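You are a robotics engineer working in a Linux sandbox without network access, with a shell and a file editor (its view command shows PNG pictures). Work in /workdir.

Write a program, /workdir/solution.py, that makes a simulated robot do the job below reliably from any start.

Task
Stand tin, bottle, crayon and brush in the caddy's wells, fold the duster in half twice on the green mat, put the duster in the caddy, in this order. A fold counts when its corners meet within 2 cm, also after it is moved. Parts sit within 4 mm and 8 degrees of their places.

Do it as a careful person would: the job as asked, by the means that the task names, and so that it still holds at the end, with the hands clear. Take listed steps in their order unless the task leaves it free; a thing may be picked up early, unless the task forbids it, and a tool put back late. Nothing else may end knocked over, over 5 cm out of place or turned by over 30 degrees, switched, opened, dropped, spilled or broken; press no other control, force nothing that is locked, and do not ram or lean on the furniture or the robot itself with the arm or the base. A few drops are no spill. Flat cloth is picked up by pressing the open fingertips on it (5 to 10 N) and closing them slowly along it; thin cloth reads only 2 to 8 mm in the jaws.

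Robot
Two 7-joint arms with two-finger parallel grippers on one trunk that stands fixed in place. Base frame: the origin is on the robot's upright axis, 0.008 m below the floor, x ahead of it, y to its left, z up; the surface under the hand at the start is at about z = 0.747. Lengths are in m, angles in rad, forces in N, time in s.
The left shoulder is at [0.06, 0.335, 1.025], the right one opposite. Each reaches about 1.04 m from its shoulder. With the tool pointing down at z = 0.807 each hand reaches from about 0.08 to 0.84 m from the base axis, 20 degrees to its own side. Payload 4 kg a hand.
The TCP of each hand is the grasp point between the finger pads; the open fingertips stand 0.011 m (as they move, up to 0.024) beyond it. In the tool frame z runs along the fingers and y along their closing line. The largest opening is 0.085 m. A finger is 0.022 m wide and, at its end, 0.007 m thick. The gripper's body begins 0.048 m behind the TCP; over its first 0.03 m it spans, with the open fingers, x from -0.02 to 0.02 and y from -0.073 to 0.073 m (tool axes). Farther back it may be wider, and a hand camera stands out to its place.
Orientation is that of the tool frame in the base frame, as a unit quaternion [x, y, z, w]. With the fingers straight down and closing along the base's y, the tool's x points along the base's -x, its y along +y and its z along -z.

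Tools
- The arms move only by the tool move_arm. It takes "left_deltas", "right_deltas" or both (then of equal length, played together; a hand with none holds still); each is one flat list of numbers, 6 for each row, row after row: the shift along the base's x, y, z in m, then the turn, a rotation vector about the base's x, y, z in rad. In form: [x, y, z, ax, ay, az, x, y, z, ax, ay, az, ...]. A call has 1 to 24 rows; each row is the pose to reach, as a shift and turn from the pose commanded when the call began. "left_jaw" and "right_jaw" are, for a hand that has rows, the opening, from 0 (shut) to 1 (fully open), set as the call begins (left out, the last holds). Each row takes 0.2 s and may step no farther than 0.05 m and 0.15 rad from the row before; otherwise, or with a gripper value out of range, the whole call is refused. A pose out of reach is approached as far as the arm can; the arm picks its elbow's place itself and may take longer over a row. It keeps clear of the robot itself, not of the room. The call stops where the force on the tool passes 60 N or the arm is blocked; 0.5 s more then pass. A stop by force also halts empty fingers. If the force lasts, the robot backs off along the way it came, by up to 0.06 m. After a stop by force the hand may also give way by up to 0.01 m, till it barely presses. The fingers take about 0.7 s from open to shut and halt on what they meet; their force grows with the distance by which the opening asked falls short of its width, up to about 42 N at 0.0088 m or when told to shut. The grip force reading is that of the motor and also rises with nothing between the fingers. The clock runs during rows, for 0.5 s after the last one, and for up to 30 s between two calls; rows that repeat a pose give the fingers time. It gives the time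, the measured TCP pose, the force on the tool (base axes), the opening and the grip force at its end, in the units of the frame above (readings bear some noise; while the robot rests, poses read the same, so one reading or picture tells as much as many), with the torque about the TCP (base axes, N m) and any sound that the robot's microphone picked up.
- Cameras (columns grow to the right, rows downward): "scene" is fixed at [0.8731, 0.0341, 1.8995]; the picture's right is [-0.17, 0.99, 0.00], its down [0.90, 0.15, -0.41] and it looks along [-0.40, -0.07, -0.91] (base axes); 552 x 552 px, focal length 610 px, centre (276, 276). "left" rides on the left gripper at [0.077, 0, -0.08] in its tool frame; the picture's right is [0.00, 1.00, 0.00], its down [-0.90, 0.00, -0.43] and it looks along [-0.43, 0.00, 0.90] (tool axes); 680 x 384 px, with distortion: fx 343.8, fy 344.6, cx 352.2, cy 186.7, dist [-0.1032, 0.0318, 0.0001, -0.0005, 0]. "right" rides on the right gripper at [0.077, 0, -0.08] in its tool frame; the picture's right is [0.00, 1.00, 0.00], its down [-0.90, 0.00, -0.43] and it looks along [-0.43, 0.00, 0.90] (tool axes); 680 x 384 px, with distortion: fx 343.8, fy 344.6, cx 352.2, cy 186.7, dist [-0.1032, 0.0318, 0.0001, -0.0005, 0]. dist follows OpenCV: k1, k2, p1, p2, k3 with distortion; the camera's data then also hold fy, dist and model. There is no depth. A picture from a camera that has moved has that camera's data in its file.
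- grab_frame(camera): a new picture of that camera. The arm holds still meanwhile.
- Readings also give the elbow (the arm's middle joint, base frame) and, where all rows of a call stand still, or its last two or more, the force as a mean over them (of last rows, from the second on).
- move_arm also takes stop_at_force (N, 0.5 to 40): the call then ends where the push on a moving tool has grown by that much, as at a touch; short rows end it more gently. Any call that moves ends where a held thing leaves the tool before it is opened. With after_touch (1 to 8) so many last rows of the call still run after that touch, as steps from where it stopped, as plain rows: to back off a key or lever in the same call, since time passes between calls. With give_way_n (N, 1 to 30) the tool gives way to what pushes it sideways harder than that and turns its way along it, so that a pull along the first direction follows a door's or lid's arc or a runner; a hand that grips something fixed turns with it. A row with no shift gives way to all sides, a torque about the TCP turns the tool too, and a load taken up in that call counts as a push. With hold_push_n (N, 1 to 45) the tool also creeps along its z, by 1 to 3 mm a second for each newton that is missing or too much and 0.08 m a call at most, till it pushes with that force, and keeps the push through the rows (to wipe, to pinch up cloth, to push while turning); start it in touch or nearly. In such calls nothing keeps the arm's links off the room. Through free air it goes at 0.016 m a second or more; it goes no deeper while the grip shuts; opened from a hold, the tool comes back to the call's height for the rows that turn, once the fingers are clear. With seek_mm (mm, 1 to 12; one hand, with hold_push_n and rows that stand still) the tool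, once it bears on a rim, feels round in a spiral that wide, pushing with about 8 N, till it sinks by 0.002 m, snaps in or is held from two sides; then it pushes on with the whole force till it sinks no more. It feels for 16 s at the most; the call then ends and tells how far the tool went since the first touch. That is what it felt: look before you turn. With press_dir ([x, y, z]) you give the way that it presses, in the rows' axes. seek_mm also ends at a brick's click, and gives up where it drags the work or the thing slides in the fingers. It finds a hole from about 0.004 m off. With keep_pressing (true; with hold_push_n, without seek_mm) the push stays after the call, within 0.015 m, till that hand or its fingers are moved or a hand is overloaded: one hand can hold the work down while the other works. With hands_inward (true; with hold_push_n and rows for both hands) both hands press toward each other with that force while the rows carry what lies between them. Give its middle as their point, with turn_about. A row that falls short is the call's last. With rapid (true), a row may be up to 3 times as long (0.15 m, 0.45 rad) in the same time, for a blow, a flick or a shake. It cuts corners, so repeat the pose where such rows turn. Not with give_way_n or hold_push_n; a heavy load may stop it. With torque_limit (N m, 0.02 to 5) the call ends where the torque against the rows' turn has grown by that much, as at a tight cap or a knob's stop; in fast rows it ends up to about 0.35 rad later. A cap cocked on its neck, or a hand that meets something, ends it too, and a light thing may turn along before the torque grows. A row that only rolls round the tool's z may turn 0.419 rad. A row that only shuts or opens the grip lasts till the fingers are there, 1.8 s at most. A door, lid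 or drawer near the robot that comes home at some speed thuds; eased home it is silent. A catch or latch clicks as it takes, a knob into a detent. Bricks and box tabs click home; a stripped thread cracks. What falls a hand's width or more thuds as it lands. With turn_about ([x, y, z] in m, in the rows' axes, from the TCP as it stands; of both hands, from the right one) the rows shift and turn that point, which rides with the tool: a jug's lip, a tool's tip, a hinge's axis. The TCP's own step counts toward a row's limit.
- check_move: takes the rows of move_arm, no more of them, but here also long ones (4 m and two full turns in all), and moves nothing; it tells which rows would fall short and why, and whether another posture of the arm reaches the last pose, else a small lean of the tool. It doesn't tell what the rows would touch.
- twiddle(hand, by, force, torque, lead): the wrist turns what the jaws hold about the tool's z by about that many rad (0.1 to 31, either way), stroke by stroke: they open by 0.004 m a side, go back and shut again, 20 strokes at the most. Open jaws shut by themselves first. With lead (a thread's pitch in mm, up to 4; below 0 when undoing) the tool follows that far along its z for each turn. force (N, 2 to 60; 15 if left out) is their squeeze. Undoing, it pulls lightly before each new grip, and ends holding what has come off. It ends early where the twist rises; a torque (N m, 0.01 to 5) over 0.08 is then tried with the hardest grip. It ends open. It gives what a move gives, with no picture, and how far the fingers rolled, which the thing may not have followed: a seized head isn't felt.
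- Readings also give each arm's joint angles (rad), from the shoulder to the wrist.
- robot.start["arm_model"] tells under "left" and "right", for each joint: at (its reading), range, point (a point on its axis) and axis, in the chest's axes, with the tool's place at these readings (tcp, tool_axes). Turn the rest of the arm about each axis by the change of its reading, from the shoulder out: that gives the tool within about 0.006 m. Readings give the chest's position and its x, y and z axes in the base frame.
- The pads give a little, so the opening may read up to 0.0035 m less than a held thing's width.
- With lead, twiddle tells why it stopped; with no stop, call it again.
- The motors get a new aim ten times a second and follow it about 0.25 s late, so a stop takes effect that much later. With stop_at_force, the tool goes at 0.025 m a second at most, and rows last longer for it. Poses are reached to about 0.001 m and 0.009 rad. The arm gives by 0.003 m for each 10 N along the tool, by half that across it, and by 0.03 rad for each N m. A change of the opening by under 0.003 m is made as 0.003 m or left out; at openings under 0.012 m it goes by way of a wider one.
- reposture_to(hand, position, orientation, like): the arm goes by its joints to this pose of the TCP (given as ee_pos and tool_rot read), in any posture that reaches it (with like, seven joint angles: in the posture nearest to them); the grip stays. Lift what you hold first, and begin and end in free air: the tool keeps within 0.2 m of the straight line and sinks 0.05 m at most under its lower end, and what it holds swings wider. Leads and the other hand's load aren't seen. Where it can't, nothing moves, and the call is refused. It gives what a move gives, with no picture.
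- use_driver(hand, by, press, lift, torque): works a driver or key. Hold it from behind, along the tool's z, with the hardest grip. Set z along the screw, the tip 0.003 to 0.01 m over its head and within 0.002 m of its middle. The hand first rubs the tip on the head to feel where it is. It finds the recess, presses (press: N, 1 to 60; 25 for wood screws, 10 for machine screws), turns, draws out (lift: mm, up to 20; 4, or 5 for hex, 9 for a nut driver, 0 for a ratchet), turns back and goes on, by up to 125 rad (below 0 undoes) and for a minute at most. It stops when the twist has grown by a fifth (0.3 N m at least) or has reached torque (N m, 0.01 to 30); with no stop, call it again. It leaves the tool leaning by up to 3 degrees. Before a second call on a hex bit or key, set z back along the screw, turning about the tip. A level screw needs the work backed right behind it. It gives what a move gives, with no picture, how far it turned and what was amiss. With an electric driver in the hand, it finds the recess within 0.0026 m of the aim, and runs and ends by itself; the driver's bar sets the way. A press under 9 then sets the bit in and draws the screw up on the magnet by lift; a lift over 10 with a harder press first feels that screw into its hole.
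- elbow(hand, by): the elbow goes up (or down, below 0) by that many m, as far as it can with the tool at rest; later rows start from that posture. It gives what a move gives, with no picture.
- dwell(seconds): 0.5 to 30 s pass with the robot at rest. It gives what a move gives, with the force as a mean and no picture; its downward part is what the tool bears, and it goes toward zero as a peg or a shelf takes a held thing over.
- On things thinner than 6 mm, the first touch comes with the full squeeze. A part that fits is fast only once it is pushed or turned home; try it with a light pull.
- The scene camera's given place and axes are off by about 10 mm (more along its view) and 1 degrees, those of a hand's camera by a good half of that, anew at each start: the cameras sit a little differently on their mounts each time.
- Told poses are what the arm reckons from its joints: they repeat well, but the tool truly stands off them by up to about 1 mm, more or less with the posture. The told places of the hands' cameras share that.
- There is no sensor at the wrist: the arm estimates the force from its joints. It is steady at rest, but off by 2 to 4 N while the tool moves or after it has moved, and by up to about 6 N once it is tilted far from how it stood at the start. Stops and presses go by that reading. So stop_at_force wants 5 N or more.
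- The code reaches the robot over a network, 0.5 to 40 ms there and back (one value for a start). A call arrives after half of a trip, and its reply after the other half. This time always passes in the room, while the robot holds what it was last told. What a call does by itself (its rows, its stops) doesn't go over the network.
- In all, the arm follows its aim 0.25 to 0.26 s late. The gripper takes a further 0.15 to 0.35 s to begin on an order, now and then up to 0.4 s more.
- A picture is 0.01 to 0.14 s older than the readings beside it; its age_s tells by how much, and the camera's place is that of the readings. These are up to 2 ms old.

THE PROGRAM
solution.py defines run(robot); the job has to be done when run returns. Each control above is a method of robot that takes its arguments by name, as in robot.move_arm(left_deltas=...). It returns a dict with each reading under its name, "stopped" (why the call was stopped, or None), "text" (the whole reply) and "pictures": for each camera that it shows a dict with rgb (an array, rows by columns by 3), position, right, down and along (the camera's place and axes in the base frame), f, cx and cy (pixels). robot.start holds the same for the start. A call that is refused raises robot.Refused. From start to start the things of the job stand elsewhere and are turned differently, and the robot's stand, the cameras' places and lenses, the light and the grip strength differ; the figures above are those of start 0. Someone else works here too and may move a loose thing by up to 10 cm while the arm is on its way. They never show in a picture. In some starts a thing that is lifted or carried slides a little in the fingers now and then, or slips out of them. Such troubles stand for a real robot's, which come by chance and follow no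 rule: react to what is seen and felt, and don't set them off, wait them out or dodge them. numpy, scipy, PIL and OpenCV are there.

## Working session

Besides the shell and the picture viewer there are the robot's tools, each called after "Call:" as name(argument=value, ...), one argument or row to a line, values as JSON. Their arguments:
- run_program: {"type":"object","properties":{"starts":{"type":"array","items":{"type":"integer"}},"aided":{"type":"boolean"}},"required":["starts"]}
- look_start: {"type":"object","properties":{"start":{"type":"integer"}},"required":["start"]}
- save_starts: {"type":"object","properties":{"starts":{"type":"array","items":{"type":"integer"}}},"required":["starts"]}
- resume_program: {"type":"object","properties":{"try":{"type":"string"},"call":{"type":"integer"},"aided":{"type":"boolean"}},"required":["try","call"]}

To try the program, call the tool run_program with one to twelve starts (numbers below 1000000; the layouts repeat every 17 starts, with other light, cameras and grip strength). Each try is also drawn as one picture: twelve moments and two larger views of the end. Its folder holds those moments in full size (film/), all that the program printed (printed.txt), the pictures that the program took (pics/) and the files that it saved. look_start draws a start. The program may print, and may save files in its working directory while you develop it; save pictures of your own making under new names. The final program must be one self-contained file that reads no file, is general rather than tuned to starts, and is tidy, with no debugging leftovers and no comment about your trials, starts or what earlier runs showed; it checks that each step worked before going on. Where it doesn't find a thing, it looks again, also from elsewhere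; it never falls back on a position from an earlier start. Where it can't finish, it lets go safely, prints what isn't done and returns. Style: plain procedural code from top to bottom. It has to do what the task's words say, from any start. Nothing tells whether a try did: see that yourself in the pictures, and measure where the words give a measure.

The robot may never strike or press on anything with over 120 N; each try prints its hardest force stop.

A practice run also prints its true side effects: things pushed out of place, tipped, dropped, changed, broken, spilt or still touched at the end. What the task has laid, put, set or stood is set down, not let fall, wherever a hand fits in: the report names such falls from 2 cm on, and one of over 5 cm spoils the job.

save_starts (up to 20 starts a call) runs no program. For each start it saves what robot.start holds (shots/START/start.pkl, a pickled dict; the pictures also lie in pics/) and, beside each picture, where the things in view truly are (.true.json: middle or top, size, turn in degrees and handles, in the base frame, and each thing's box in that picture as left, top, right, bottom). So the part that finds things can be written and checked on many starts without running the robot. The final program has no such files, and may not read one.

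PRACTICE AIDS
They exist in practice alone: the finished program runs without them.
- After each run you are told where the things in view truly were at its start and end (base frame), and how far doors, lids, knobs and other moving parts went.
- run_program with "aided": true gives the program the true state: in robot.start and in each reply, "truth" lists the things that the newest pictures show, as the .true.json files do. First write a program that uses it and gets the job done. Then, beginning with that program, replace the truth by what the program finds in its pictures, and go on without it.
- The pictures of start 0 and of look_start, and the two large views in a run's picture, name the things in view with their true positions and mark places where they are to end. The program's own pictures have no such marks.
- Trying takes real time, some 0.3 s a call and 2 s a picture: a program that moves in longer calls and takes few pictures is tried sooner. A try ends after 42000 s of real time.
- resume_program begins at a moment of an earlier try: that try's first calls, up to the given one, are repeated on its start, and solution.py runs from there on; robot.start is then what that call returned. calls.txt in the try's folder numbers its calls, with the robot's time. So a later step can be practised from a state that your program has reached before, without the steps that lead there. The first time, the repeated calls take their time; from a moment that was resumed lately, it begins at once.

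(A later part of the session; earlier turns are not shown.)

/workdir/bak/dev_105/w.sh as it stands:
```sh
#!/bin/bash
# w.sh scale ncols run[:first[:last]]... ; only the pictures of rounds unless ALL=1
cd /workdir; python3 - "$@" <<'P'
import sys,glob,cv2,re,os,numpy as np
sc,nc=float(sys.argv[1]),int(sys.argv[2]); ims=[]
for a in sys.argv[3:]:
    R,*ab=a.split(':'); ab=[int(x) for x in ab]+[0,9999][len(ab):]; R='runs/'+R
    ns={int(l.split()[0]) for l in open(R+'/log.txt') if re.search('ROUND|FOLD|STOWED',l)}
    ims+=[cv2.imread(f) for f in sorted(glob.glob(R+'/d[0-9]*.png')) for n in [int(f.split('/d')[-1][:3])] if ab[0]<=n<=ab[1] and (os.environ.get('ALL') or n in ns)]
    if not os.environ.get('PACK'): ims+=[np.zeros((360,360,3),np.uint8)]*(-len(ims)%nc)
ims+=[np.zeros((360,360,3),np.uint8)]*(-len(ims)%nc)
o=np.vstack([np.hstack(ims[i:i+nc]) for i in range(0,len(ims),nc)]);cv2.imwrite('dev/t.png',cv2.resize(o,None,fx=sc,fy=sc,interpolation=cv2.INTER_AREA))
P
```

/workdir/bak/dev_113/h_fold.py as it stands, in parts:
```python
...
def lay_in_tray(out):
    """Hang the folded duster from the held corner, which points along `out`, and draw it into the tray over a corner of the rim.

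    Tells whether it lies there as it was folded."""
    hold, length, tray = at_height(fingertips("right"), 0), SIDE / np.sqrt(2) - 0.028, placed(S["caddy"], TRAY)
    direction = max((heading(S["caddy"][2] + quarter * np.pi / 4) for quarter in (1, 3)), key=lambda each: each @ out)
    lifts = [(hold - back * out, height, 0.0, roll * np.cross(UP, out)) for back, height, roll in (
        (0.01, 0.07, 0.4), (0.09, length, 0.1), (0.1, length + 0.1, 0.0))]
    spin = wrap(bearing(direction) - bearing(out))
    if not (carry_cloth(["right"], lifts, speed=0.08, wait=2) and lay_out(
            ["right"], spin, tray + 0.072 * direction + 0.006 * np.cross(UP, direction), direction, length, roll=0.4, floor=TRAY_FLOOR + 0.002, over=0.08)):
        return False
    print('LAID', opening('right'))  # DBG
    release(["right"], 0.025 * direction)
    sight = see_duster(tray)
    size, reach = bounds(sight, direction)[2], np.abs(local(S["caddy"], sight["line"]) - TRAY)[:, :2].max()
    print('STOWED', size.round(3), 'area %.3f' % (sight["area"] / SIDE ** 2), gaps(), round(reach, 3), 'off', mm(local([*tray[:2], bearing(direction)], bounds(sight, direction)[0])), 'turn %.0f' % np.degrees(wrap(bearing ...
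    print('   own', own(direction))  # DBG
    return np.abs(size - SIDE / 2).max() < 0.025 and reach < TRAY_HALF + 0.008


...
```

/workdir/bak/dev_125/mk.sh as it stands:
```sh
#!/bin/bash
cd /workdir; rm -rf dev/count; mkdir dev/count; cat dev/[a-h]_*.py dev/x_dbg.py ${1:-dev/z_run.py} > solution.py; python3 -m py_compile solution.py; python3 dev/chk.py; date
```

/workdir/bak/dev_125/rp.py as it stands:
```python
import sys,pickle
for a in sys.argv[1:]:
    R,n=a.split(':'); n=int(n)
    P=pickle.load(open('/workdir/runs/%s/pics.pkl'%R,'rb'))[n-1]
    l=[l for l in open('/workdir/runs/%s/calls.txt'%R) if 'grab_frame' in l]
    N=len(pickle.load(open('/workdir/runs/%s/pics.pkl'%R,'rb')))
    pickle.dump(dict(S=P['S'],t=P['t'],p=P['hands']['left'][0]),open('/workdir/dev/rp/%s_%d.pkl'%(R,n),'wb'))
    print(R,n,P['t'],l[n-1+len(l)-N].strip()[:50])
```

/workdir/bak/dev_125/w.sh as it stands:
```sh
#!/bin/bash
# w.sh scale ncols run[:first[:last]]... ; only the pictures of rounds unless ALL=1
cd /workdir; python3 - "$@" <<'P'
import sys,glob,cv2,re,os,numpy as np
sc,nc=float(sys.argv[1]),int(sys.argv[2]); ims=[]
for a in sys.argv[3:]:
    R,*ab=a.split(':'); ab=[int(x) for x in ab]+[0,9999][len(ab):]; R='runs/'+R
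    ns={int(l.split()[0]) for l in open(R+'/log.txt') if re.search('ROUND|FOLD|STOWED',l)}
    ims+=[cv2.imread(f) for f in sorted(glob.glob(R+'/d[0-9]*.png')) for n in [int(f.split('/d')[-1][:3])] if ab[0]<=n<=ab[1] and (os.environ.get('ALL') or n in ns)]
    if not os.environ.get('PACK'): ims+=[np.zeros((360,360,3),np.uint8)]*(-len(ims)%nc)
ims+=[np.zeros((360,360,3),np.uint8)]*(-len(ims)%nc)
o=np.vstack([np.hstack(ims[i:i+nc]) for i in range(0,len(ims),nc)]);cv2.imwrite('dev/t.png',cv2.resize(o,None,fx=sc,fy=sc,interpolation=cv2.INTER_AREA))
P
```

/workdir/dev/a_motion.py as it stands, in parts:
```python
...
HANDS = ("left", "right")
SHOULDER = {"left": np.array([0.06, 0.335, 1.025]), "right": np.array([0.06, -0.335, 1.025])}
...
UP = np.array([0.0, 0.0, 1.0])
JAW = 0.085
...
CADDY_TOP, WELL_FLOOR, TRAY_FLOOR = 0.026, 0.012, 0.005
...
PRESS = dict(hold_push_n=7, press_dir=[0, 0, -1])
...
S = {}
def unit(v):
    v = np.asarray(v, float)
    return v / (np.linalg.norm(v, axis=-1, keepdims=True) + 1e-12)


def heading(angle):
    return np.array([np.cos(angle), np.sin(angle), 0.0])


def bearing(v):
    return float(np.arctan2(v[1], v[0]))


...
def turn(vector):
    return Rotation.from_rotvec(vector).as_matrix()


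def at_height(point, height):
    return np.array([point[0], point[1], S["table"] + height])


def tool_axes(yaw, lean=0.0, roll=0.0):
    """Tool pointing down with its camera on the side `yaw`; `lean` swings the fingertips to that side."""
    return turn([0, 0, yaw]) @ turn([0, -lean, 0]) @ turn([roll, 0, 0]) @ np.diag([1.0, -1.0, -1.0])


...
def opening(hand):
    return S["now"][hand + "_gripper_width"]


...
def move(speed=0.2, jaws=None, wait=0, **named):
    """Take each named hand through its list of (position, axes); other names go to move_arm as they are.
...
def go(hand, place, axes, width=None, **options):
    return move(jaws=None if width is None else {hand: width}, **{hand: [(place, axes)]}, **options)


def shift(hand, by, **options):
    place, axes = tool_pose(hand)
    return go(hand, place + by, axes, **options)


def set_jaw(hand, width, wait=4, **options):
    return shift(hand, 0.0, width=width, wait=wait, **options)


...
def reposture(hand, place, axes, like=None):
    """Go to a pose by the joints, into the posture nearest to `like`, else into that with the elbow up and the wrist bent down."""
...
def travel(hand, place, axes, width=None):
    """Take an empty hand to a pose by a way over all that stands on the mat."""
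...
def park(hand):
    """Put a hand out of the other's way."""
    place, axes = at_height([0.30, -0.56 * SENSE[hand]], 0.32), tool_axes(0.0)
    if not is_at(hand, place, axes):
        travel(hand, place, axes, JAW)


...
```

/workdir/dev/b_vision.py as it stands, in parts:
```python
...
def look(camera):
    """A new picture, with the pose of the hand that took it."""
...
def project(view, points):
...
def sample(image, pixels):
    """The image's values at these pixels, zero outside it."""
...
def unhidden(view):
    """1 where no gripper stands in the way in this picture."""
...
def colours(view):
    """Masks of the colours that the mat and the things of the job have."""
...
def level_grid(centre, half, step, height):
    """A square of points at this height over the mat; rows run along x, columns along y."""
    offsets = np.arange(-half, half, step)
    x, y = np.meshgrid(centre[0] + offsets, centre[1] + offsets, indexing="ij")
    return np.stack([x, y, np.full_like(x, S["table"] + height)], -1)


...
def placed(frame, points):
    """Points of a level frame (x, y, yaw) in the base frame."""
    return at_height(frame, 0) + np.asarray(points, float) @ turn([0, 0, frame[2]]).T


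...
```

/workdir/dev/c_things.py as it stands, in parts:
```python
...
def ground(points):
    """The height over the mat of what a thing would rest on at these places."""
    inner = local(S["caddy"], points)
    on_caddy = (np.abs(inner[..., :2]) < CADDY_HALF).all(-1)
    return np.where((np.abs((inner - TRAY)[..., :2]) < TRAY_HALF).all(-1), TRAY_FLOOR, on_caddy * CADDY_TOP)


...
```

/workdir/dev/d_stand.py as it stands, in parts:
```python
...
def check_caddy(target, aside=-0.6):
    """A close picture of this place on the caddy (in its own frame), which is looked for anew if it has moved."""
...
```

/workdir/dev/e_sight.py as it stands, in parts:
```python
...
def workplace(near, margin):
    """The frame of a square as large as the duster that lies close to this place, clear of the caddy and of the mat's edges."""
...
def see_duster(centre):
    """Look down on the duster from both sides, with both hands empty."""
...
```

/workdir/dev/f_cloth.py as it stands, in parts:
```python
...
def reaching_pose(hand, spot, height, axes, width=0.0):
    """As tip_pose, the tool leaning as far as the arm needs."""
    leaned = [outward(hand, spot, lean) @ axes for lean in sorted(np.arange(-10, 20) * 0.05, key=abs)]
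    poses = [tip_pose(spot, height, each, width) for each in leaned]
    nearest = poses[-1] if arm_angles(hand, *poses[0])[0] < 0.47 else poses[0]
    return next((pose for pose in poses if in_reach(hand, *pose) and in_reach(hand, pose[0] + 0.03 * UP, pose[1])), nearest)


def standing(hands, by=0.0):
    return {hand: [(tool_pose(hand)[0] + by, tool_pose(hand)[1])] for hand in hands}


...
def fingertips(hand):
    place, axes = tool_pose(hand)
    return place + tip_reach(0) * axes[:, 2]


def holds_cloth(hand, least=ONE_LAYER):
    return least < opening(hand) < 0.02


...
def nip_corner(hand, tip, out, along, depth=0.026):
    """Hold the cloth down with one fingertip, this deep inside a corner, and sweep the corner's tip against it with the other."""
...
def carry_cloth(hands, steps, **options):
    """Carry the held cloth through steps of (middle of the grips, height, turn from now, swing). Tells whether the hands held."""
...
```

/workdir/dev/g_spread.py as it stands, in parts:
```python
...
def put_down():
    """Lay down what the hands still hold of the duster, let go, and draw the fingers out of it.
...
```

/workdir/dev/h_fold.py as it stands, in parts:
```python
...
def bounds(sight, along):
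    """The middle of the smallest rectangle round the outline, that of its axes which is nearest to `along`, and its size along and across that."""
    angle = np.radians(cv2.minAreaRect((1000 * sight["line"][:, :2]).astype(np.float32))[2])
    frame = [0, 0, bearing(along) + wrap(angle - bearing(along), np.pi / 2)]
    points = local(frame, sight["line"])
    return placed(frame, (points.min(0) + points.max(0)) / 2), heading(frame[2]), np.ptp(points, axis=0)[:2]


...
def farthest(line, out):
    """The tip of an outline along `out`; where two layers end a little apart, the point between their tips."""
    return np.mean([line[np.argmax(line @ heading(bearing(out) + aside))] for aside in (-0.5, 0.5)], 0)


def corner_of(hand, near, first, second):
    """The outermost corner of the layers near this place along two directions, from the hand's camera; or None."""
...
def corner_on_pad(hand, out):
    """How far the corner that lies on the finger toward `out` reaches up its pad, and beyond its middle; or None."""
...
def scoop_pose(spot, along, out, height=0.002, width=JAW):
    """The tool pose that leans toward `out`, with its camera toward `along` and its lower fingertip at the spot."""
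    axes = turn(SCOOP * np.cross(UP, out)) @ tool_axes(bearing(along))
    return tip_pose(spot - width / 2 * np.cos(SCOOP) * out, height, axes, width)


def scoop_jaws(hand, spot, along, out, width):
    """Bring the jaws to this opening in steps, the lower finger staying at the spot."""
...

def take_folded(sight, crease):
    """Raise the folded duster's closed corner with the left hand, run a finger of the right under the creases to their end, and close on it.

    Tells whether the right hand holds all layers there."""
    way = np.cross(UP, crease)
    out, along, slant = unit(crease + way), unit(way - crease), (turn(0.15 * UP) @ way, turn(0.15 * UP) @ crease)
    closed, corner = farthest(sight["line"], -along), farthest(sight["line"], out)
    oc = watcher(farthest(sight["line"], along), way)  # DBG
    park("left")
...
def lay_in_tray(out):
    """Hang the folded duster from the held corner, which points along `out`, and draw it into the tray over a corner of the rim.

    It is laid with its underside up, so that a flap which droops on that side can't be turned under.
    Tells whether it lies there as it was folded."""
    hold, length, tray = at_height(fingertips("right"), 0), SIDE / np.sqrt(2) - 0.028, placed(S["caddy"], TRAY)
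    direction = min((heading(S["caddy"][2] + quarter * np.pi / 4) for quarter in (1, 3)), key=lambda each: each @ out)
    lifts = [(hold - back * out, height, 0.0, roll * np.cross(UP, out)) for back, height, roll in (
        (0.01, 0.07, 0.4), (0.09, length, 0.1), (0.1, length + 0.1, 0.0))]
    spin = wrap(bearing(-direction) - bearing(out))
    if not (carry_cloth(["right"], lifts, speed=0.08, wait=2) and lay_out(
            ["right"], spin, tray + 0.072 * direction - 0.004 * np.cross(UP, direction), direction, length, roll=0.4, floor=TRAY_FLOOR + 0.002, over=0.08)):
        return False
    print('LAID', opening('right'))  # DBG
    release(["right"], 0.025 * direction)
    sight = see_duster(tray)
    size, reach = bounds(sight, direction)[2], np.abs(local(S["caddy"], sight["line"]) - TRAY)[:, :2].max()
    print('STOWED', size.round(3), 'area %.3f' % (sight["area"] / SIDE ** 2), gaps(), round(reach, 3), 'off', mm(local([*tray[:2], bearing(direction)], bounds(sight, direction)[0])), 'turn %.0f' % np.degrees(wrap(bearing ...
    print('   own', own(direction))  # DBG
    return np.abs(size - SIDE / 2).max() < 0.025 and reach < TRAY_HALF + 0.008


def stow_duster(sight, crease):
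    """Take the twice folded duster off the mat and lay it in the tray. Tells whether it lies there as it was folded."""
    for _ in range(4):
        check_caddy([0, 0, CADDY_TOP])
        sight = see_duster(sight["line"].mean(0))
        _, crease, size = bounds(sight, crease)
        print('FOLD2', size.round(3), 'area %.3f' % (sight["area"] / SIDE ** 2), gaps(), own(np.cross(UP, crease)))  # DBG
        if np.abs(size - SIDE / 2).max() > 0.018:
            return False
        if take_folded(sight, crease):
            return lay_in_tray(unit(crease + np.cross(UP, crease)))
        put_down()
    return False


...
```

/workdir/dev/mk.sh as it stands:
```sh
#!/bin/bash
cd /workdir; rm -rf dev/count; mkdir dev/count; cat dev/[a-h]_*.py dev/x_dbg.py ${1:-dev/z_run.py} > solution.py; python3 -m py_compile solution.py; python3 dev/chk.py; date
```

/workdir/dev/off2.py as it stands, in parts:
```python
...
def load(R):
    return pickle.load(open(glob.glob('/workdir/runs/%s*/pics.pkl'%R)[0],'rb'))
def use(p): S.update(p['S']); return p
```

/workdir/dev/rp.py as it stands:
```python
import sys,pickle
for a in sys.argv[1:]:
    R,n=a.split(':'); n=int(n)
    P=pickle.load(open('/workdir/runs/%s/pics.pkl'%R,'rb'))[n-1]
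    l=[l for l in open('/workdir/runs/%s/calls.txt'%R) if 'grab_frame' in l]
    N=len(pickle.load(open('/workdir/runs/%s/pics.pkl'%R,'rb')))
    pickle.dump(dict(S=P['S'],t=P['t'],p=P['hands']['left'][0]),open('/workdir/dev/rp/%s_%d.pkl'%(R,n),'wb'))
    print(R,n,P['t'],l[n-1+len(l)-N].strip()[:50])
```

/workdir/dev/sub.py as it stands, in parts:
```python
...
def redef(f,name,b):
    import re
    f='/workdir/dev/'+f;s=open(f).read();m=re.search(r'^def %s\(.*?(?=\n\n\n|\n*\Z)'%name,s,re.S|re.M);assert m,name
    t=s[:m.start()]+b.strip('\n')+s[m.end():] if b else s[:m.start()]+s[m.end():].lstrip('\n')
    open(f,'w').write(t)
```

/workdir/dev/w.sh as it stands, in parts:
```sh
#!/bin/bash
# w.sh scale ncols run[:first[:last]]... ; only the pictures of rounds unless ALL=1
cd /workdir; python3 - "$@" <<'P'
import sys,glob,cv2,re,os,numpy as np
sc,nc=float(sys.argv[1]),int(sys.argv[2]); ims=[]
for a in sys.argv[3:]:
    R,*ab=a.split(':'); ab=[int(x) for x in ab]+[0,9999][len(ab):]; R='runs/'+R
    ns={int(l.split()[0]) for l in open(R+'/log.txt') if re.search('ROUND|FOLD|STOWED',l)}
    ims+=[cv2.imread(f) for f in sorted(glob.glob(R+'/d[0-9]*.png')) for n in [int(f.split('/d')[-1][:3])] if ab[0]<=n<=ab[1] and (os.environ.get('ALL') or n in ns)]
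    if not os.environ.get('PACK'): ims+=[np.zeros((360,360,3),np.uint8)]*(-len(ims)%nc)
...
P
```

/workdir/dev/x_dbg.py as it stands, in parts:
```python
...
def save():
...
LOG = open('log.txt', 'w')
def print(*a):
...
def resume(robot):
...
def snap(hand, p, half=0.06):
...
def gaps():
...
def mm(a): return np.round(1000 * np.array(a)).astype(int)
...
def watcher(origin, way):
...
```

```bash
cd /workdir && cat > /tmp/p.py <<'EOF'
import sys
sys.path.insert(0,'/workdir/dev'); from sub import *
redef('h_fold.py','take_folded','''def turn_duster(middle, goal):
    """Press the left hand's open fingertips on the folded duster's middle, and slide it to the goal with a quarter turn to the right."""
    width, yaw = 0.07, bearing(middle - SHOULDER["left"]) + np.pi / 4
    park("right")
    if travel("left", *reaching_pose("left", middle, 0.03, tool_axes(yaw), width), width):
        go("left", *reaching_pose("left", middle, 0.006, tool_axes(yaw), width), speed=0.05)
        move(wait=4, **PRESS, **standing(["left"]))
        move(speed=0.04, **PRESS, left=[reaching_pose("left", middle + part * (goal - middle), 0.003, tool_axes(yaw - part * np.pi / 2), width)
                                        for part in np.linspace(0.05, 1, 20)])
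    shift("left", 0.045 * UP, speed=0.08)


def take_folded(sight, near):
    """Raise the folded duster's near left corner with the left hand, run a finger of the right under the hems to the loose corners, and close on them.

    Tells whether the right hand holds all four."""
    way = np.cross(UP, near)
    out, along = unit(near + way), unit(way - near)
    closed, corner = farthest(sight["line"], -along), farthest(sight["line"], out)
    oc = watcher(corner, way)  # DBG
    park("left")
    waiting = corner - 0.06 * way + 0.07 * near
    reposture("right", *scoop_pose(waiting, way, near, 0.13), like=[0.9, 0.6, 0.0, 2.0, -1.0, -0.5, -1.4])
    if not (go("right", *scoop_pose(waiting, way, near, 0.08), JAW) and nip_corner("left", closed, -along, -out)):
        return False
    oc('nipped', 'left')  # DBG
    held, axes = closed + 0.035 * way - 0.018 * near, turn(0.65 * np.cross(way, UP)) @ tool_axes(bearing(-near) + 0.3)
    go("left", *reaching_pose("left", held, 0.065, axes), speed=0.05, wait=1)
    oc('raised', 'right', 0.12)  # DBG
    entry = held + 0.022 * way
    if not (holds_cloth("left") and move(speed=0.06, wait=1, right=[scoop_pose(entry + step, way, near, height) for step, height in (
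            (0.07 * near + 0.02 * way, 0.02), (0.05 * near, 0.002), (0.0, 0.002), (0.0, 0.002), (0.025 * way, 0.002))])):
        shift("right", 0.04 * way + 0.01 * near + 0.003 * UP, speed=0.08)
        return False
    oc('under', 'right', 0.1)  # DBG
    corner = corner_of("right", corner, way, near)
    if corner is None:
        return False
    spot = corner - 0.024 * out
    move(speed=0.04, wait=1, right=[scoop_pose(spot - 0.015 * way, way, near)])
    oc('nearly', 'right')  # DBG
    move(speed=0.04, wait=1, right=[scoop_pose(spot, along, out)])
    print('on pad', mm(corner_on_pad("right", out) or 0)); oc('traced', 'right')  # DBG
    scoop_jaws("right", spot, along, out, 0.0)
    oc('shut', 'right')  # DBG
    go("left", *reaching_pose("left", closed + 0.02 * along, 0.008, axes), speed=0.05)
    set_jaw("left", 0.016)
    shift("left", -0.04 * way + 0.03 * UP, speed=0.06)
    park("left")
    if not (holds_cloth("right") and carry_cloth(["right"], [(spot - 0.025 * out, 0.045, 0.0, 0.5 * along)], speed=0.06, wait=1)):
        return False
    view = look("right")
    left_lying = sample(colours(view)["cloth"], project(view, level_grid(spot - 0.004 * out, 0.008, 0.002, 0.001))).mean()
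    oc('lifted %.2f' % left_lying, 'right', 0.1)  # DBG
    if left_lying > 0.3:
        go("right", *scoop_pose(spot, along, out, 0.006, 0.0), speed=0.06)
    return left_lying <= 0.3
''')
sub('h_fold.py','''    It is laid with its underside up, so that a flap which droops on that side can't be turned under.
''','')
sub('h_fold.py','direction = min((heading','direction = max((heading')
sub('h_fold.py','bearing(-direction) - bearing(out)','bearing(direction) - bearing(out)')
sub('h_fold.py','tray + 0.072 * direction - 0.004 * np.cross(UP, direction)','tray + 0.076 * direction')
sub('h_fold.py','''    for _ in range(4):
        check_caddy([0, 0, CADDY_TOP])
        sight = see_duster(sight["line"].mean(0))
        _, crease, size = bounds(sight, crease)''','''    for attempt in range(5):
        sight = see_duster(sight["line"].mean(0))
        middle, crease, size = bounds(sight, crease)''')
sub('h_fold.py','''        if take_folded(sight, crease):
            return lay_in_tray(unit(crease + np.cross(UP, crease)))
        put_down()
''','''        if attempt == 0:
            turn_duster(middle, at_height(workplace(middle, 0.04), 0))
        elif take_folded(sight, crease):
            return lay_in_tray(unit(crease + np.cross(UP, crease)))
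        else:
            put_down()
        check_caddy([0, 0, CADDY_TOP])
''')
sub('h_fold.py',"print('LAID', opening('right'))","snap('right', fingertips('right'), 0.1); print('LAID', opening('right'), gaps())")
EOF
python3 /tmp/p.py; python3 dev/rp.py 125_start179:74 125_start170:124
cat > dev/y20.py <<'EOF'


def run(robot):
    resume(robot)
    try:
        centre = at_height(workplace([0.56, 0.19, 0], 0.04), 0)
        print(stow_duster(dict(line=np.array([centre])), -heading(bearing(centre + [0.2, 0, 0]))))
    except Exception:
        import traceback; traceback.print_exc(file=LOG)
    save()
EOF
dev/mk.sh dev/y20.py
```

```text
125_start179 74 477.2 266 477.2 s grab_frame
125_start170 124 868.9 495 868.9 s grab_frame
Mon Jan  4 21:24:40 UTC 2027
```

Call:
resume_program(
  try="125_start179",
  call=266,
  aided=true,
)

```text
start 179: the program ran to its end; ended at 594 s after 73 calls; force stops 0; side effects: none; picture: runs/126_start179/film.png
truly, at the start (base frame, m): caddy middle [0.65, -0.247, 0.76], turned -83.0 degrees; wax tin middle [0.73, 0.034, 0.761], turned 69.0 degrees; oil bottle middle [0.419, -0.089, 0.786], turned -35.0 degrees; filler crayon middle [0.628, -0.038, 0.78], turned 32.0 degrees; buffing brush middle [0.438, 0.008, 0.763], turned 139.0 degrees; duster middle [0.494, 0.223, 0.762], its own corners [[0.59, 0.293, 0.747], [0.486, 0.231, 0.747], [0.417, 0.109, 0.747], [0.555, 0.178, 0.747]], 26% lying open; green mat top [0.693, 0.015, 0.747], turned 104.0 degrees; caddy top [0.618, -0.251, 0.752], turned 97.0 degrees; scrap tray middle [0.362, 0.435, 0.758], turned -76.0 degrees; drawer pull middle [0.573, -0.579, 0.768], turned -76.0 degrees
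truly, at the end (base frame, m): caddy middle [0.65, -0.247, 0.76], turned -83.0 degrees; wax tin middle [0.754, -0.153, 0.773], turned 50.0 degrees; oil bottle middle [0.762, -0.214, 0.798], turned -10.0 degrees; filler crayon middle [0.768, -0.265, 0.792], turned 71.0 degrees; buffing brush middle [0.775, -0.322, 0.775], turned -172.0 degrees; duster middle [0.615, -0.261, 0.754], its own corners [[0.701, -0.316, 0.754], [0.705, -0.314, 0.753], [0.707, -0.312, 0.752], [0.699, -0.311, 0.757]], 25% lying open; green mat top [0.693, 0.015, 0.747], turned 104.0 degrees; caddy top [0.618, -0.251, 0.752], turned 97.0 degrees; short divider middle [0.759, -0.5, 0.762], turned -76.0 degrees; short divider middle [0.769, -0.541, 0.762], turned -76.0 degrees; drawer pull middle [0.573, -0.579, 0.768], turned -76.0 degrees; long divider middle [0.651, -0.585, 0.762], turned -76.0 degrees; drawer side middle [0.78, -0.583, 0.775], turned -76.0 degrees; drawer pull middle [0.587, -0.637, 0.768], turned -76.0 degrees; drawer side middle [0.791, -0.626, 0.775], turned -76.0 degrees
```

```bash
cd /workdir; R=$(ls -d runs/126*); grep -vE "corner \[|duster area|peek" $R/log.txt | cut -c1-230; ALL=1 dev/w.sh 0.75 7 ${R#runs/}
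```

```text
  2 FOLD2 [0.162 0.159] area 0.254 gaps [4, 7, 3, 5, 2, 9] z [ 2.  1. -0.  4.] [[0, 0, 2], [0, 4, 1], [1, 1, 0], [0, -5, 4]]
  5 FOLD2 [0.162 0.161] area 0.256 gaps [3, 8, 2, 5, 3, 8] z [ 2.  1. -0.  4.] [[0, 0, 2], [3, 1, 1], [2, -1, 0], [-5, 0, 4]]
  5   !reposture 518.0 right [0.4653, 0.0658, 0.9185] F [1.6, 1.2, 1.0] w 0.0852 gf 0.0 q [0.7, 0.6, -0.5, 2.0, -1.6, -0.8, -0.5] 
  6    nipped [[-5, -2, 2], [-2, -3, 1], [-2, -3, 0], [-10, -2, 4]] [0.0036, 0.0852]
  7    raised [[1, -5, 3], [3, -6, 1], [4, -6, 0], [-3, -3, 4]] [0.0029, 0.0852]
  8    under [[2, -4, 3], [4, -6, 1], [5, -5, 0], [-2, -3, 4]] [0.0029, 0.0852]
 10    nearly [[6, -1, 12], [8, -2, 10], [9, -2, 8], [2, 2, 13]] [0.0029, 0.0852]
 11 on pad [23 15]
 12    traced [[3, 6, 26], [4, 5, 25], [6, 8, 23], [1, 7, 25]] [0.0029, 0.0852]
 13    shut [[-2, 0, 27], [-1, 0, 26], [0, 3, 24], [-4, 2, 25]] [0.0029, 0.0032]
 15    lifted 0.00 [[-22, 20, 66], [-21, 21, 66], [-21, 22, 63], [-23, 21, 63]] [0.0852, 0.0029]
 16 FAN [[0, 2, 327], [0, 6, 327], [1, 7, 325], [-1, 3, 324]]
 17 LAID 0.0029 gaps [4, 5, 2, 3, 7, 4] z [41. 40. 38. 38.]
 19 STOWED [0.155 0.163] area 0.248 gaps [4, 9, 3, 6, 7, 7] z [ 7.  6.  5. 10.] 0.097 off [  0 -11   1] turn 8
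 19    own [[0, -3, 7], [2, 1, 6], [2, 3, 5], [-5, -1, 10]]
 19 True
```

View /workdir/dev/t.png

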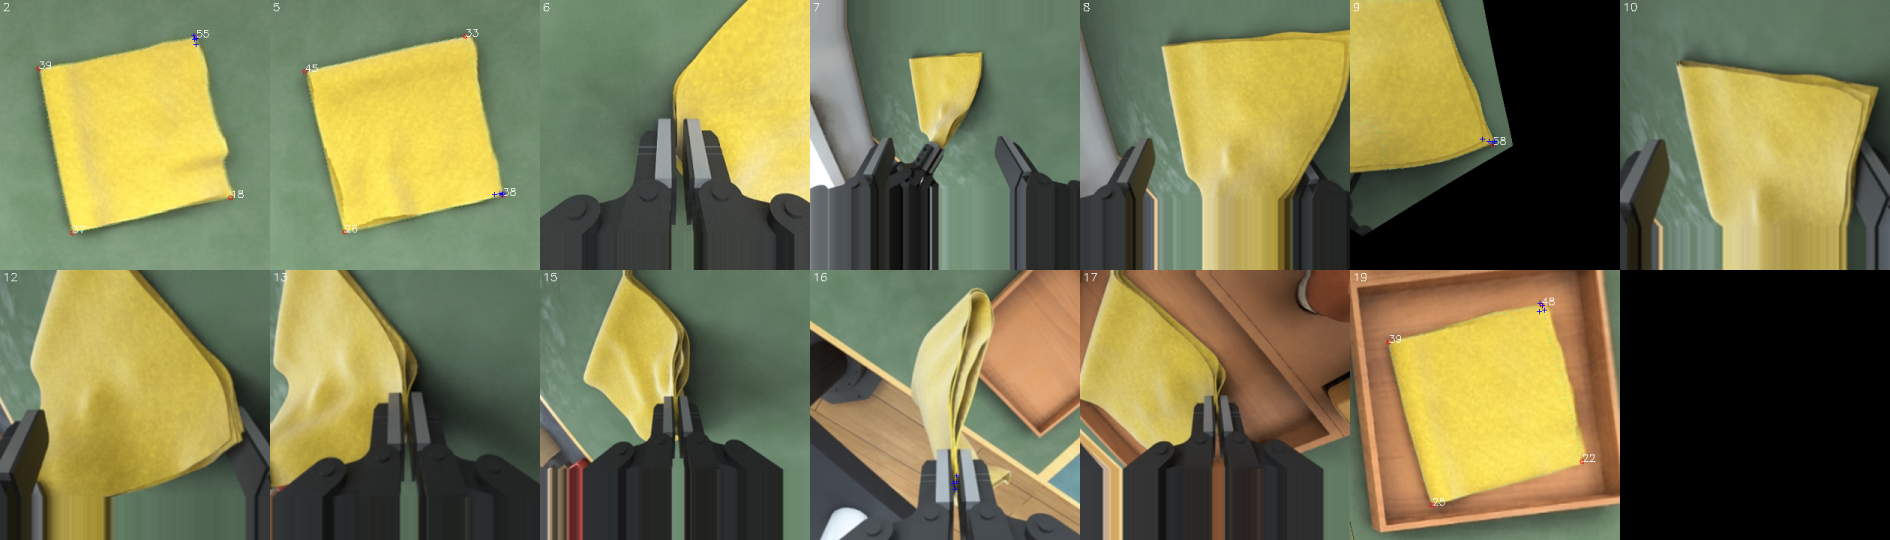

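```bash
cd /workdir && cat dev/off2.py; grep -vE "corner \[" runs/125_start182/log.txt | sed -n '28,62p' | cut -c1-200; grep -nE "ROUND|FOLD|duster area" runs/125_start178/log.txt | tail -8 | cut -c1-200; cat > /tmp/a.py <<'EOF'
import pickle,cv2,numpy as np
P=pickle.load(open('/workdir/runs/125_start177/pics.pkl','rb'))
Q=pickle.load(open('/workdir/runs/125_start178/pics.pkl','rb'))
ims=[P[i-1]['rgb'] for i in (55,56,57,59,60,91,92,93)]+[Q[i]['rgb'] for i in (-4,-3,-2,-1)]
ims=[cv2.resize(i,(680,384)) for i in ims]
print([q['tag'] for q in Q[-4:]],len(Q))
cv2.imwrite('/workdir/dev/t.png',cv2.resize(np.vstack([np.hstack(ims[i:i+3]) for i in range(0,12,3)]),None,fx=.9,fy=.9)[...,::-1])
EOF
python3 /tmp/a.py
```

```text
import pickle,cv2,numpy as np,glob,re,sys
np.set_printoptions(suppress=True,linewidth=200,precision=4)
src=''.join(open(f).read() for f in sorted(glob.glob('/workdir/dev/[a-h]_*.py')))
exec('\n'.join(l for l in src.split('\n') if not l.endswith('# DBG')))
def load(R):
    return pickle.load(open(glob.glob('/workdir/runs/%s*/pics.pkl'%R)[0],'rb'))
def use(p): S.update(p['S']); return p
 29 bottle 181.0 right True merit 7.68 lean 0.3 yaws 0.79 0.56
 30    take 0.75 [0.2 0.  0. ] [-0.3 -0.3 -0.5]
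 31    take 0.62 [ 0.1 -0.4  0. ] [-0.2 -0.7 -0.5]
 32    in hand 0.95 1 [-0.1  0.3  0.3] [0.2 0.3 0.1]
 33    caddy 0.61 [-0.3  0.   1.3]
 33    in hand 0.98 1 [-0.1  0.   0.6] [0.2 0.5 0. ]
 33    held err [-0.4 -0.6 -0.8] tilt 0.4 0
 33    lowered 0.0119
 34    seated? bottle 0.96 0.7 1.0 [ 0.  -0.  -0.1] [0.522, -0.217, 0.796] 38.0 0
 35    spot [0.7] [0.407 0.155 0.744]
 35 crayon 212.9 right True merit 8.0 lean 0.0 yaws 1.05 0.33
 36    take 0.84 [ 0.3 -0.4  0. ] [ 0.4 -0.4  0.5]
 37    take 0.69 [ 0.  -0.2  0. ] [ 0.4 -0.6  0.5]
 38    in hand 0.92 1 [ 0.2  0.3 -0.3] [-0.1 -0.  -0. ]
 39    caddy 0.73 [-0.2  0.1  1.4]
 39    in hand 0.89 8 [-0.  -0.  -0.4] [ 0. -0.  0.]
 39    held err [-0.8 -0.9  0.2] tilt 0.4 1
 39    lowered 0.0119
 40    seated? crayon 0.97 0.69 1.0 [-0.6  0.2  0. ] [0.47, -0.221, 0.789] -5.0 0
 41    spot [0.79 0.83 0.2  0.02] [0.576 0.113 0.744]
 41 brush 240.6 right True merit 7.96 lean 0.0 yaws 1.85 0.08
 42    take 0.58 [-0.2  1.3  0. ] [0.4 0.1 0.5]
 43    take 0.53 [-0.1 -0.3  0. ] [ 0.3 -0.2  0.5]
 44    in hand 0.96 1 [ 0.  -0.1 -0.2] [ 0.1 -0.9 -0.3]
 45    caddy 0.88 [-0.5 -0.   1.8]
 45    in hand 0.95 3 [-0.3  0.1  4.6] [ 0.  -1.1 -0.3]
 45    held err [-0.  -0.1  0.2] tilt 1.6 0
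 45    lowered 0.0123
 46    seated? brush 1.0 0.72 0.28 [ 0.4 -0.5 -0. ] [0.414, -0.226, 0.772] 94.0 0
 47    seated? brush 1.0 0.69 0.15 [ 0.3 -0.4 -0.1] [0.414, -0.226, 0.772] 94.0 0
 48    spot [0.49 0.11 0.03 0.01 0.04 0.1  0.03 0.04] [ 0.418 -0.23   0.77 ]
 48 brush 272.9 right True merit 8.0 lean 0.0 yaws 0.08 0.08
 49    take 0.17 [2.7 2.4 0. ] [ 7.2 -2.  14.5]
 50    take 0.04 [2.5 2.  0. ] [ 9.6 -0.  14.5]
 51    spot [0.22 0.44 0.07 0.01 0.06 0.09 0.04 0.02] [ 0.418 -0.23   0.771]
191:128   duster area 0.0343 [0.539, 0.26, 0.755] [[0.49, 0.279, 0.757], [0.707, 0.209, 0.757], [0.464, 0.225, 0.744], [0.452, 0.216, 0.744]] 0.37
192:128 ROUND 1 912.3 area 0.35 0001 h [22  1 18 10] depth [60 30 10 13] [131 315 166 295] [335 342] True 
214:144   duster area 0.0942 [0.58, 0.113, 0.745] [[0.418, -0.029, 0.744], [0.436, 0.284, 0.744], [0.747, 0.241, 0.744], [0.699, -0.047, 0.744]] 0.95
215:144 ROUND 2 1037.7 area 0.96 1101 h [-4  5 12  4] depth [ 5  6 18 14] [313 315 304 298] [444 425] True 1/0 0/0 24/0 31/0
238:160   duster area 0.0971 [0.549, 0.109, 0.745] [[0.722, -0.027, 0.744], [0.683, 0.28, 0.748], [0.369, 0.243, 0.744], [0.432, -0.058, 0.756]] 0.98
239:160 ROUND 3 1151.9 area 0.99 1101 h [ 5 -4 12 -5] depth [ 5  5 15  6] [318 316 316 308] [443 447] True 1/0 3/4 2/0 23/12
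259:176   duster area 0.0493 [0.643, 0.185, 0.745] [[0.706, -0.04, 0.748], [0.767, 0.261, 0.747], [0.461, 0.334, 0.748], [0.758, 0.245, 0.744]] 0.52
260:176 ROUND 4 1278.9 area 0.50 0000 h [  5 -10   4  -7] depth [115   3   6  62] [425 209 444  93] [459 453] True 
['take_lowest_corner<shake_out<lay_anew', 'take_lowest_corner<shake_out<lay_anew', 'oc<run_down_hem<shake_out', 'oc<run_down_hem<shake_out'] 190
```

View /workdir/dev/t.png

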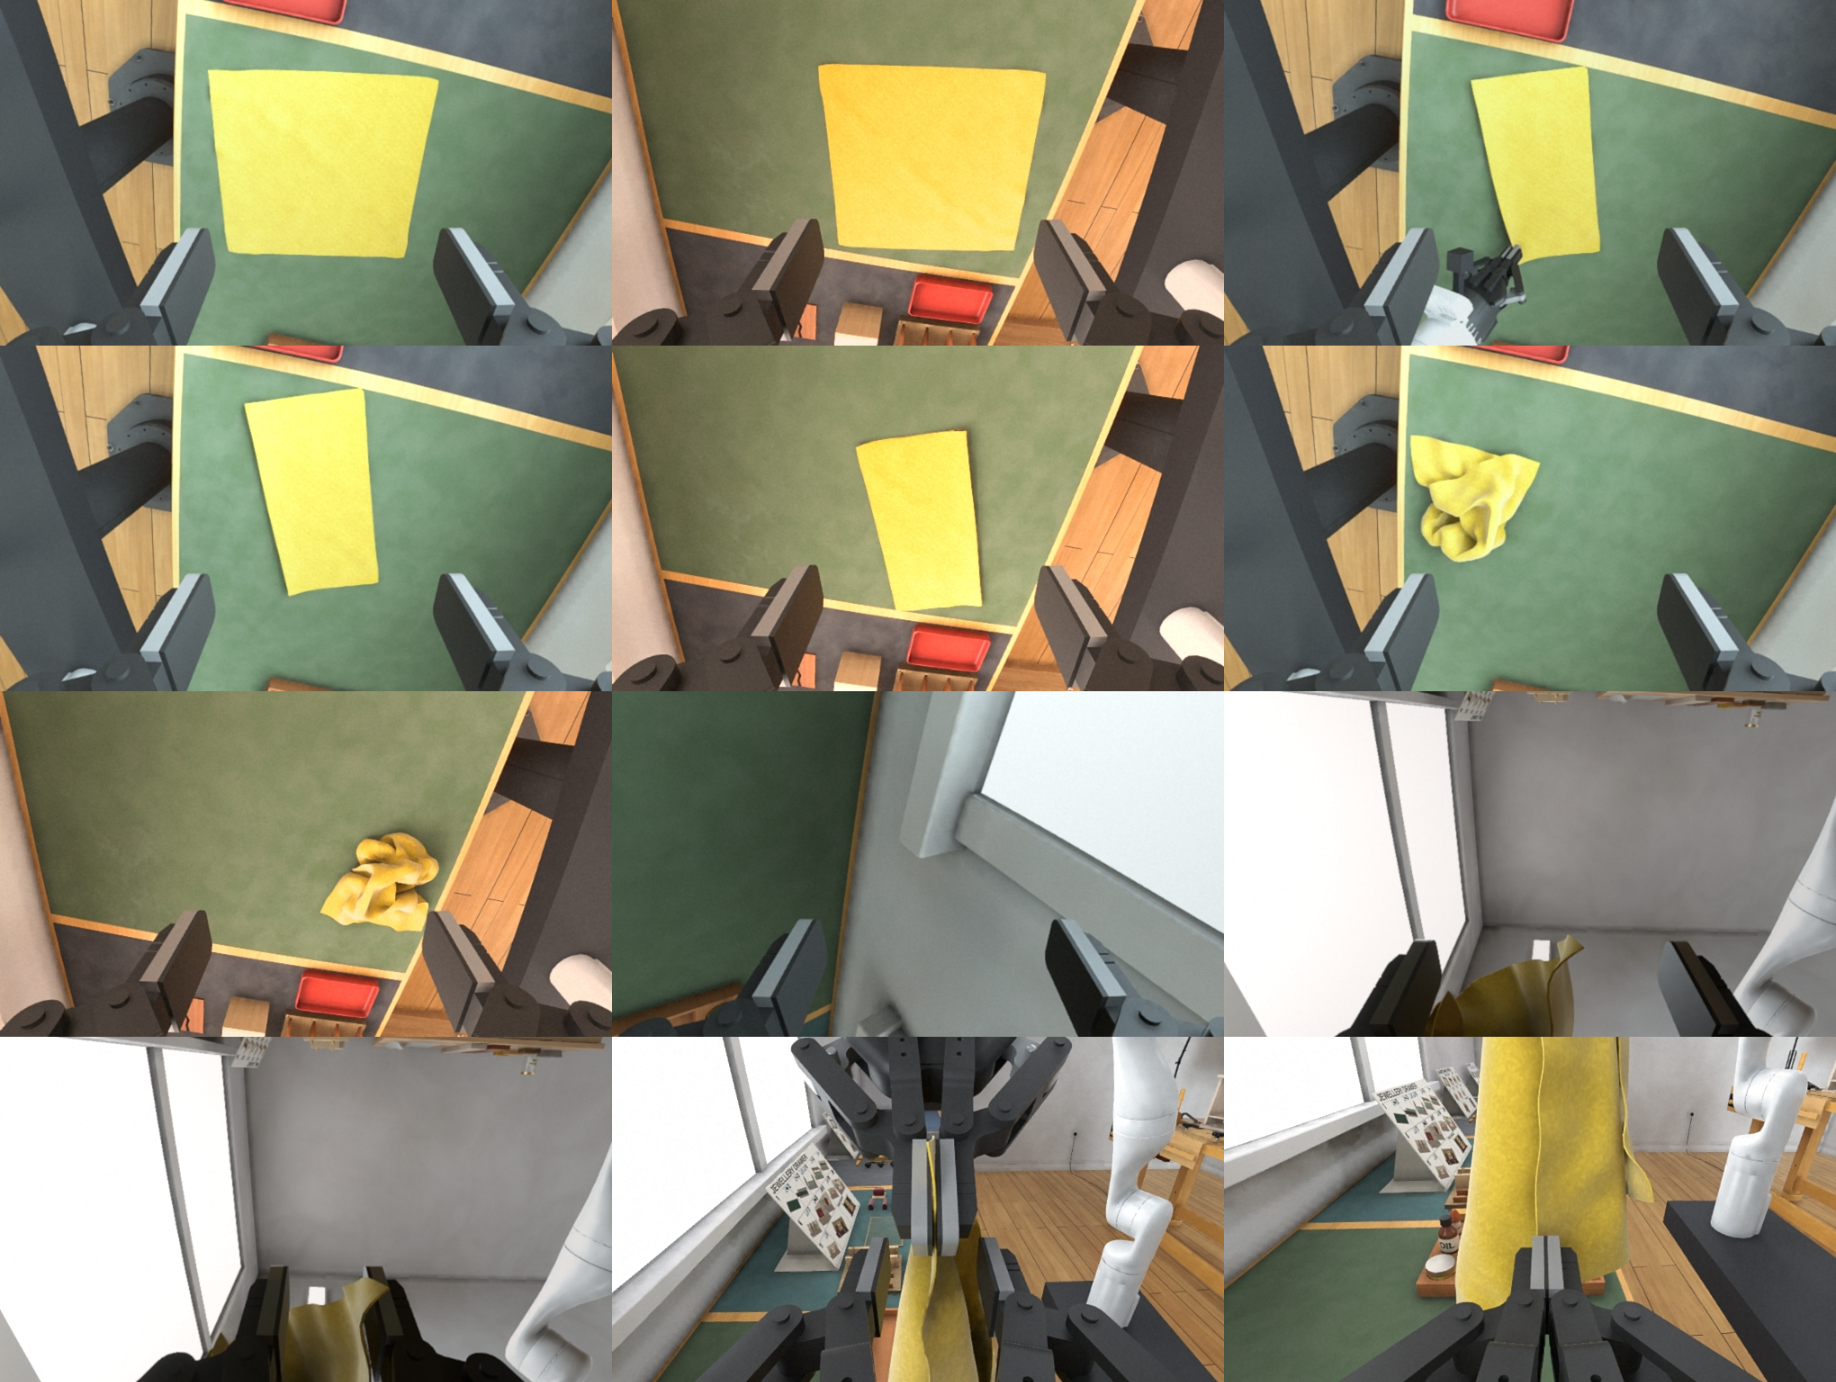

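```bash
cd /workdir && cat > /tmp/a.py <<'EOF'
exec(open('/workdir/dev/off2.py').read())
import os
out={}
for R in sorted(glob.glob('/workdir/runs/125*')+glob.glob('/workdir/runs/113*')+glob.glob('/workdir/runs/110*')+glob.glob('/workdir/runs/105*')):
    P=pickle.load(open(R+'/pics.pkl','rb')); use(P[min(20,len(P)-1)])
    g=placed(S['mat'],[[x,y,0] for x in np.arange(-.3,.3,.01) for y in np.arange(-.38,.38,.01)]); g=g[ground(g)==0]
    s=R[14:]+' L%d'%(int(R.split('start')[1])%17)
    for cam in HANDS:
        r=[]
        for p in P:
            if p['camera']!=cam or p['along'][2]>-0.5: continue
            px=project(p,g); ok=sample(unhidden(p),px)>.99
            if ok.sum()<100: continue
            c=np.median(sample(p['rgb'],px[ok]),0); r.append([c[0]/c[1],c[2]/c[1],c[1]])
        r=np.array(r); s+='  %s first %.2f %.2f med %.2f %.2f %3.0f sd %.3f %.3f'%(cam[0],*r[0,:2],*np.median(r,0),*(np.subtract(*np.percentile(r[:,:2],[84,16],axis=0))/2))
    print(s)
EOF
python3 /tmp/a.py
```

```text
105_start119 L0  l first 0.84 0.78 med 0.83 0.78 125 sd 0.012 0.060  r first 0.83 0.80 med 0.82 0.80 147 sd 0.012 0.060
105_start120 L1  l first 0.82 0.82 med 0.82 0.80 151 sd 0.004 0.025  r first 0.85 0.78 med 0.84 0.78 148 sd 0.013 0.018
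105_start121 L2  l first 0.85 0.78 med 0.84 0.73 150 sd 0.005 0.041  r first 0.80 0.80 med 0.79 0.79 129 sd 0.011 0.050
105_start122 L3  l first 0.85 0.77 med 0.85 0.73 144 sd 0.014 0.054  r first 0.86 0.78 med 0.85 0.79 131 sd 0.015 0.031
105_start123 L4  l first 0.87 0.75 med 0.87 0.72 151 sd 0.004 0.039  r first 0.83 0.77 med 0.83 0.76 135 sd 0.006 0.026
105_start124 L5  l first 0.81 0.78 med 0.80 0.66 152 sd 0.002 0.026  r first 0.83 0.79 med 0.80 0.78 135 sd 0.018 0.073
105_start125 L6  l first 0.78 0.80 med 0.78 0.80 130 sd 0.005 0.015  r first 0.80 0.80 med 0.79 0.79 122 sd 0.008 0.021
105_start126 L7  l first 0.83 0.77 med 0.82 0.75 138 sd 0.007 0.030  r first 0.83 0.78 med 0.82 0.79 147 sd 0.015 0.031
105_start127 L8  l first 0.86 0.75 med 0.86 0.75 148 sd 0.015 0.036  r first 0.83 0.78 med 0.82 0.79 120 sd 0.013 0.020
105_start131 L12  l first 0.80 0.82 med 0.80 0.81 135 sd 0.012 0.048  r first 0.84 0.80 med 0.83 0.80 125 sd 0.015 0.028
105_start132 L13  l first 0.81 0.78 med 0.80 0.77 116 sd 0.010 0.030  r first 0.88 0.76 med 0.86 0.76 117 sd 0.010 0.033
105_start133 L14  l first 0.81 0.80 med 0.81 0.78 152 sd 0.002 0.015  r first 0.85 0.78 med 0.84 0.77 141 sd 0.008 0.026
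110_start136 L0  l first 0.82 0.80 med 0.82 0.80 148 sd 0.006 0.013  r first 0.81 0.79 med 0.81 0.79 123 sd 0.008 0.012
110_start137 L1  l first 0.77 0.81 med 0.77 0.81 125 sd 0.008 0.036  r first 0.83 0.79 med 0.83 0.79 136 sd 0.006 0.018
110_start138 L2  l first 0.83 0.78 med 0.83 0.79 126 sd 0.005 0.011  r first 0.83 0.78 med 0.83 0.79 105 sd 0.012 0.005
110_start139 L3  l first 0.82 0.75 med 0.81 0.74 144 sd 0.031 0.035  r first 0.81 0.77 med 0.80 0.78 127 sd 0.015 0.013
110_start140 L4  l first 0.82 0.82 med 0.81 0.81 137 sd 0.010 0.035  r first 0.83 0.80 med 0.81 0.81 127 sd 0.012 0.012
110_start141 L5  l first 0.82 0.81 med 0.81 0.80 147 sd 0.010 0.043  r first 0.87 0.77 med 0.86 0.78 130 sd 0.020 0.021
110_start142 L6  l first 0.79 0.82 med 0.79 0.82 137 sd 0.011 0.031  r first 0.82 0.82 med 0.82 0.83 122 sd 0.008 0.018
110_start143 L7  l first 0.82 0.77 med 0.81 0.77 107 sd 0.008 0.048  r first 0.84 0.78 med 0.83 0.80 119 sd 0.015 0.013
110_start145 L9  l first 0.81 0.78 med 0.81 0.77 107 sd 0.042 0.075  r first 0.76 0.83 med 0.76 0.84 111 sd 0.014 0.014
110_start147 L11  l first 0.88 0.76 med 0.88 0.76 151 sd 0.029 0.048  r first 0.84 0.75 med 0.85 0.77 136 sd 0.017 0.013
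110_start148 L12  l first 0.85 0.80 med 0.84 0.79 118 sd 0.008 0.046  r first 0.86 0.78 med 0.85 0.78 115 sd 0.012 0.017
110_start149 L13  l first 0.82 0.80 med 0.81 0.76 116 sd 0.010 0.045  r first 0.84 0.79 med 0.83 0.80 113 sd 0.011 0.043
113_start138 L2  l first 0.83 0.78 med 0.82 0.79 130 sd 0.011 0.012  r first 0.83 0.78 med 0.82 0.79 107 sd 0.012 0.008
113_start150 L14  l first 0.80 0.77 med 0.80 0.77 148 sd 0.009 0.061  r first 0.80 0.79 med 0.80 0.80 145 sd 0.009 0.013
113_start151 L15  l first 0.81 0.77 med 0.81 0.77 141 sd 0.008 0.045  r first 0.81 0.80 med 0.80 0.81 119 sd 0.014 0.009
113_start152 L16  l first 0.83 0.78 med 0.83 0.77 136 sd 0.008 0.038  r first 0.83 0.80 med 0.83 0.79 113 sd 0.012 0.014
113_start153 L0  l first 0.81 0.80 med 0.81 0.79 114 sd 0.013 0.035  r first 0.86 0.76 med 0.86 0.77 117 sd 0.011 0.029
113_start154 L1  l first 0.80 0.81 med 0.80 0.81 158 sd 0.011 0.032  r first 0.87 0.77 med 0.86 0.79 122 sd 0.010 0.014
113_start157 L4  l first 0.80 0.81 med 0.80 0.80 161 sd 0.019 0.046  r first 0.79 0.83 med 0.79 0.84 143 sd 0.012 0.014
113_start158 L5  l first 0.80 0.77 med 0.79 0.78 130 sd 0.022 0.034  r first 0.80 0.78 med 0.79 0.81 138 sd 0.020 0.014
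113_start159 L6  l first 0.81 0.81 med 0.81 0.80 121 sd 0.012 0.035  r first 0.84 0.80 med 0.84 0.81 112 sd 0.011 0.013
113_start160 L7  l first 0.77 0.81 med 0.77 0.82 137 sd 0.008 0.015  r first 0.82 0.81 med 0.82 0.82 130 sd 0.017 0.014
113_start165 L12  l first 0.84 0.75 med 0.83 0.74 124 sd 0.011 0.062  r first 0.85 0.77 med 0.84 0.77 103 sd 0.013 0.020
113_start166 L13  l first 0.82 0.79 med 0.82 0.79 143 sd 0.003 0.009  r first 0.94 0.75 med 0.92 0.76 131 sd 0.009 0.017
125_start170 L0  l first 0.85 0.77 med 0.85 0.76 147 sd 0.009 0.045  r first 0.81 0.80 med 0.81 0.80 130 sd 0.009 0.019
125_start171 L1  l first 0.82 0.78 med 0.82 0.77 142 sd 0.011 0.029  r first 0.85 0.77 med 0.85 0.78 112 sd 0.010 0.011
125_start172 L2  l first 0.84 0.78 med 0.84 0.77 151 sd 0.012 0.026  r first 0.84 0.79 med 0.84 0.79 133 sd 0.011 0.016
125_start173 L3  l first 0.76 0.85 med 0.76 0.83 129 sd 0.032 0.038  r first 0.83 0.82 med 0.83 0.83 111 sd 0.015 0.014
125_start174 L4  l first 0.83 0.79 med 0.83 0.78 145 sd 0.021 0.034  r first 0.86 0.79 med 0.85 0.78 128 sd 0.010 0.010
125_start175 L5  l first 0.83 0.77 med 0.84 0.77 150 sd 0.032 0.020  r first 0.84 0.78 med 0.84 0.80 147 sd 0.012 0.013
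125_start176 L6  l first 0.84 0.77 med 0.83 0.77 131 sd 0.015 0.026  r first 0.82 0.78 med 0.81 0.79 124 sd 0.010 0.021
125_start177 L7  l first 0.79 0.77 med 0.80 0.77 141 sd 0.005 0.018  r first 0.98 0.68 med 0.99 0.69 126 sd 0.014 0.009
125_start178 L8  l first 0.85 0.77 med 0.84 0.76 141 sd 0.010 0.070  r first 0.85 0.76 med 0.85 0.77 113 sd 0.012 0.020
125_start179 L9  l first 0.82 0.77 med 0.82 0.77 138 sd 0.042 0.027  r first 0.81 0.79 med 0.81 0.81 110 sd 0.013 0.023
125_start182 L12  l first 0.81 0.82 med 0.82 0.82 130 sd 0.006 0.017  r first 0.84 0.84 med 0.84 0.84 150 sd 0.042 0.012
125_start183 L13  l first 0.79 0.79 med 0.79 0.78 132 sd 0.007 0.047  r first 0.79 0.82 med 0.79 0.82 123 sd 0.010 0.017
```

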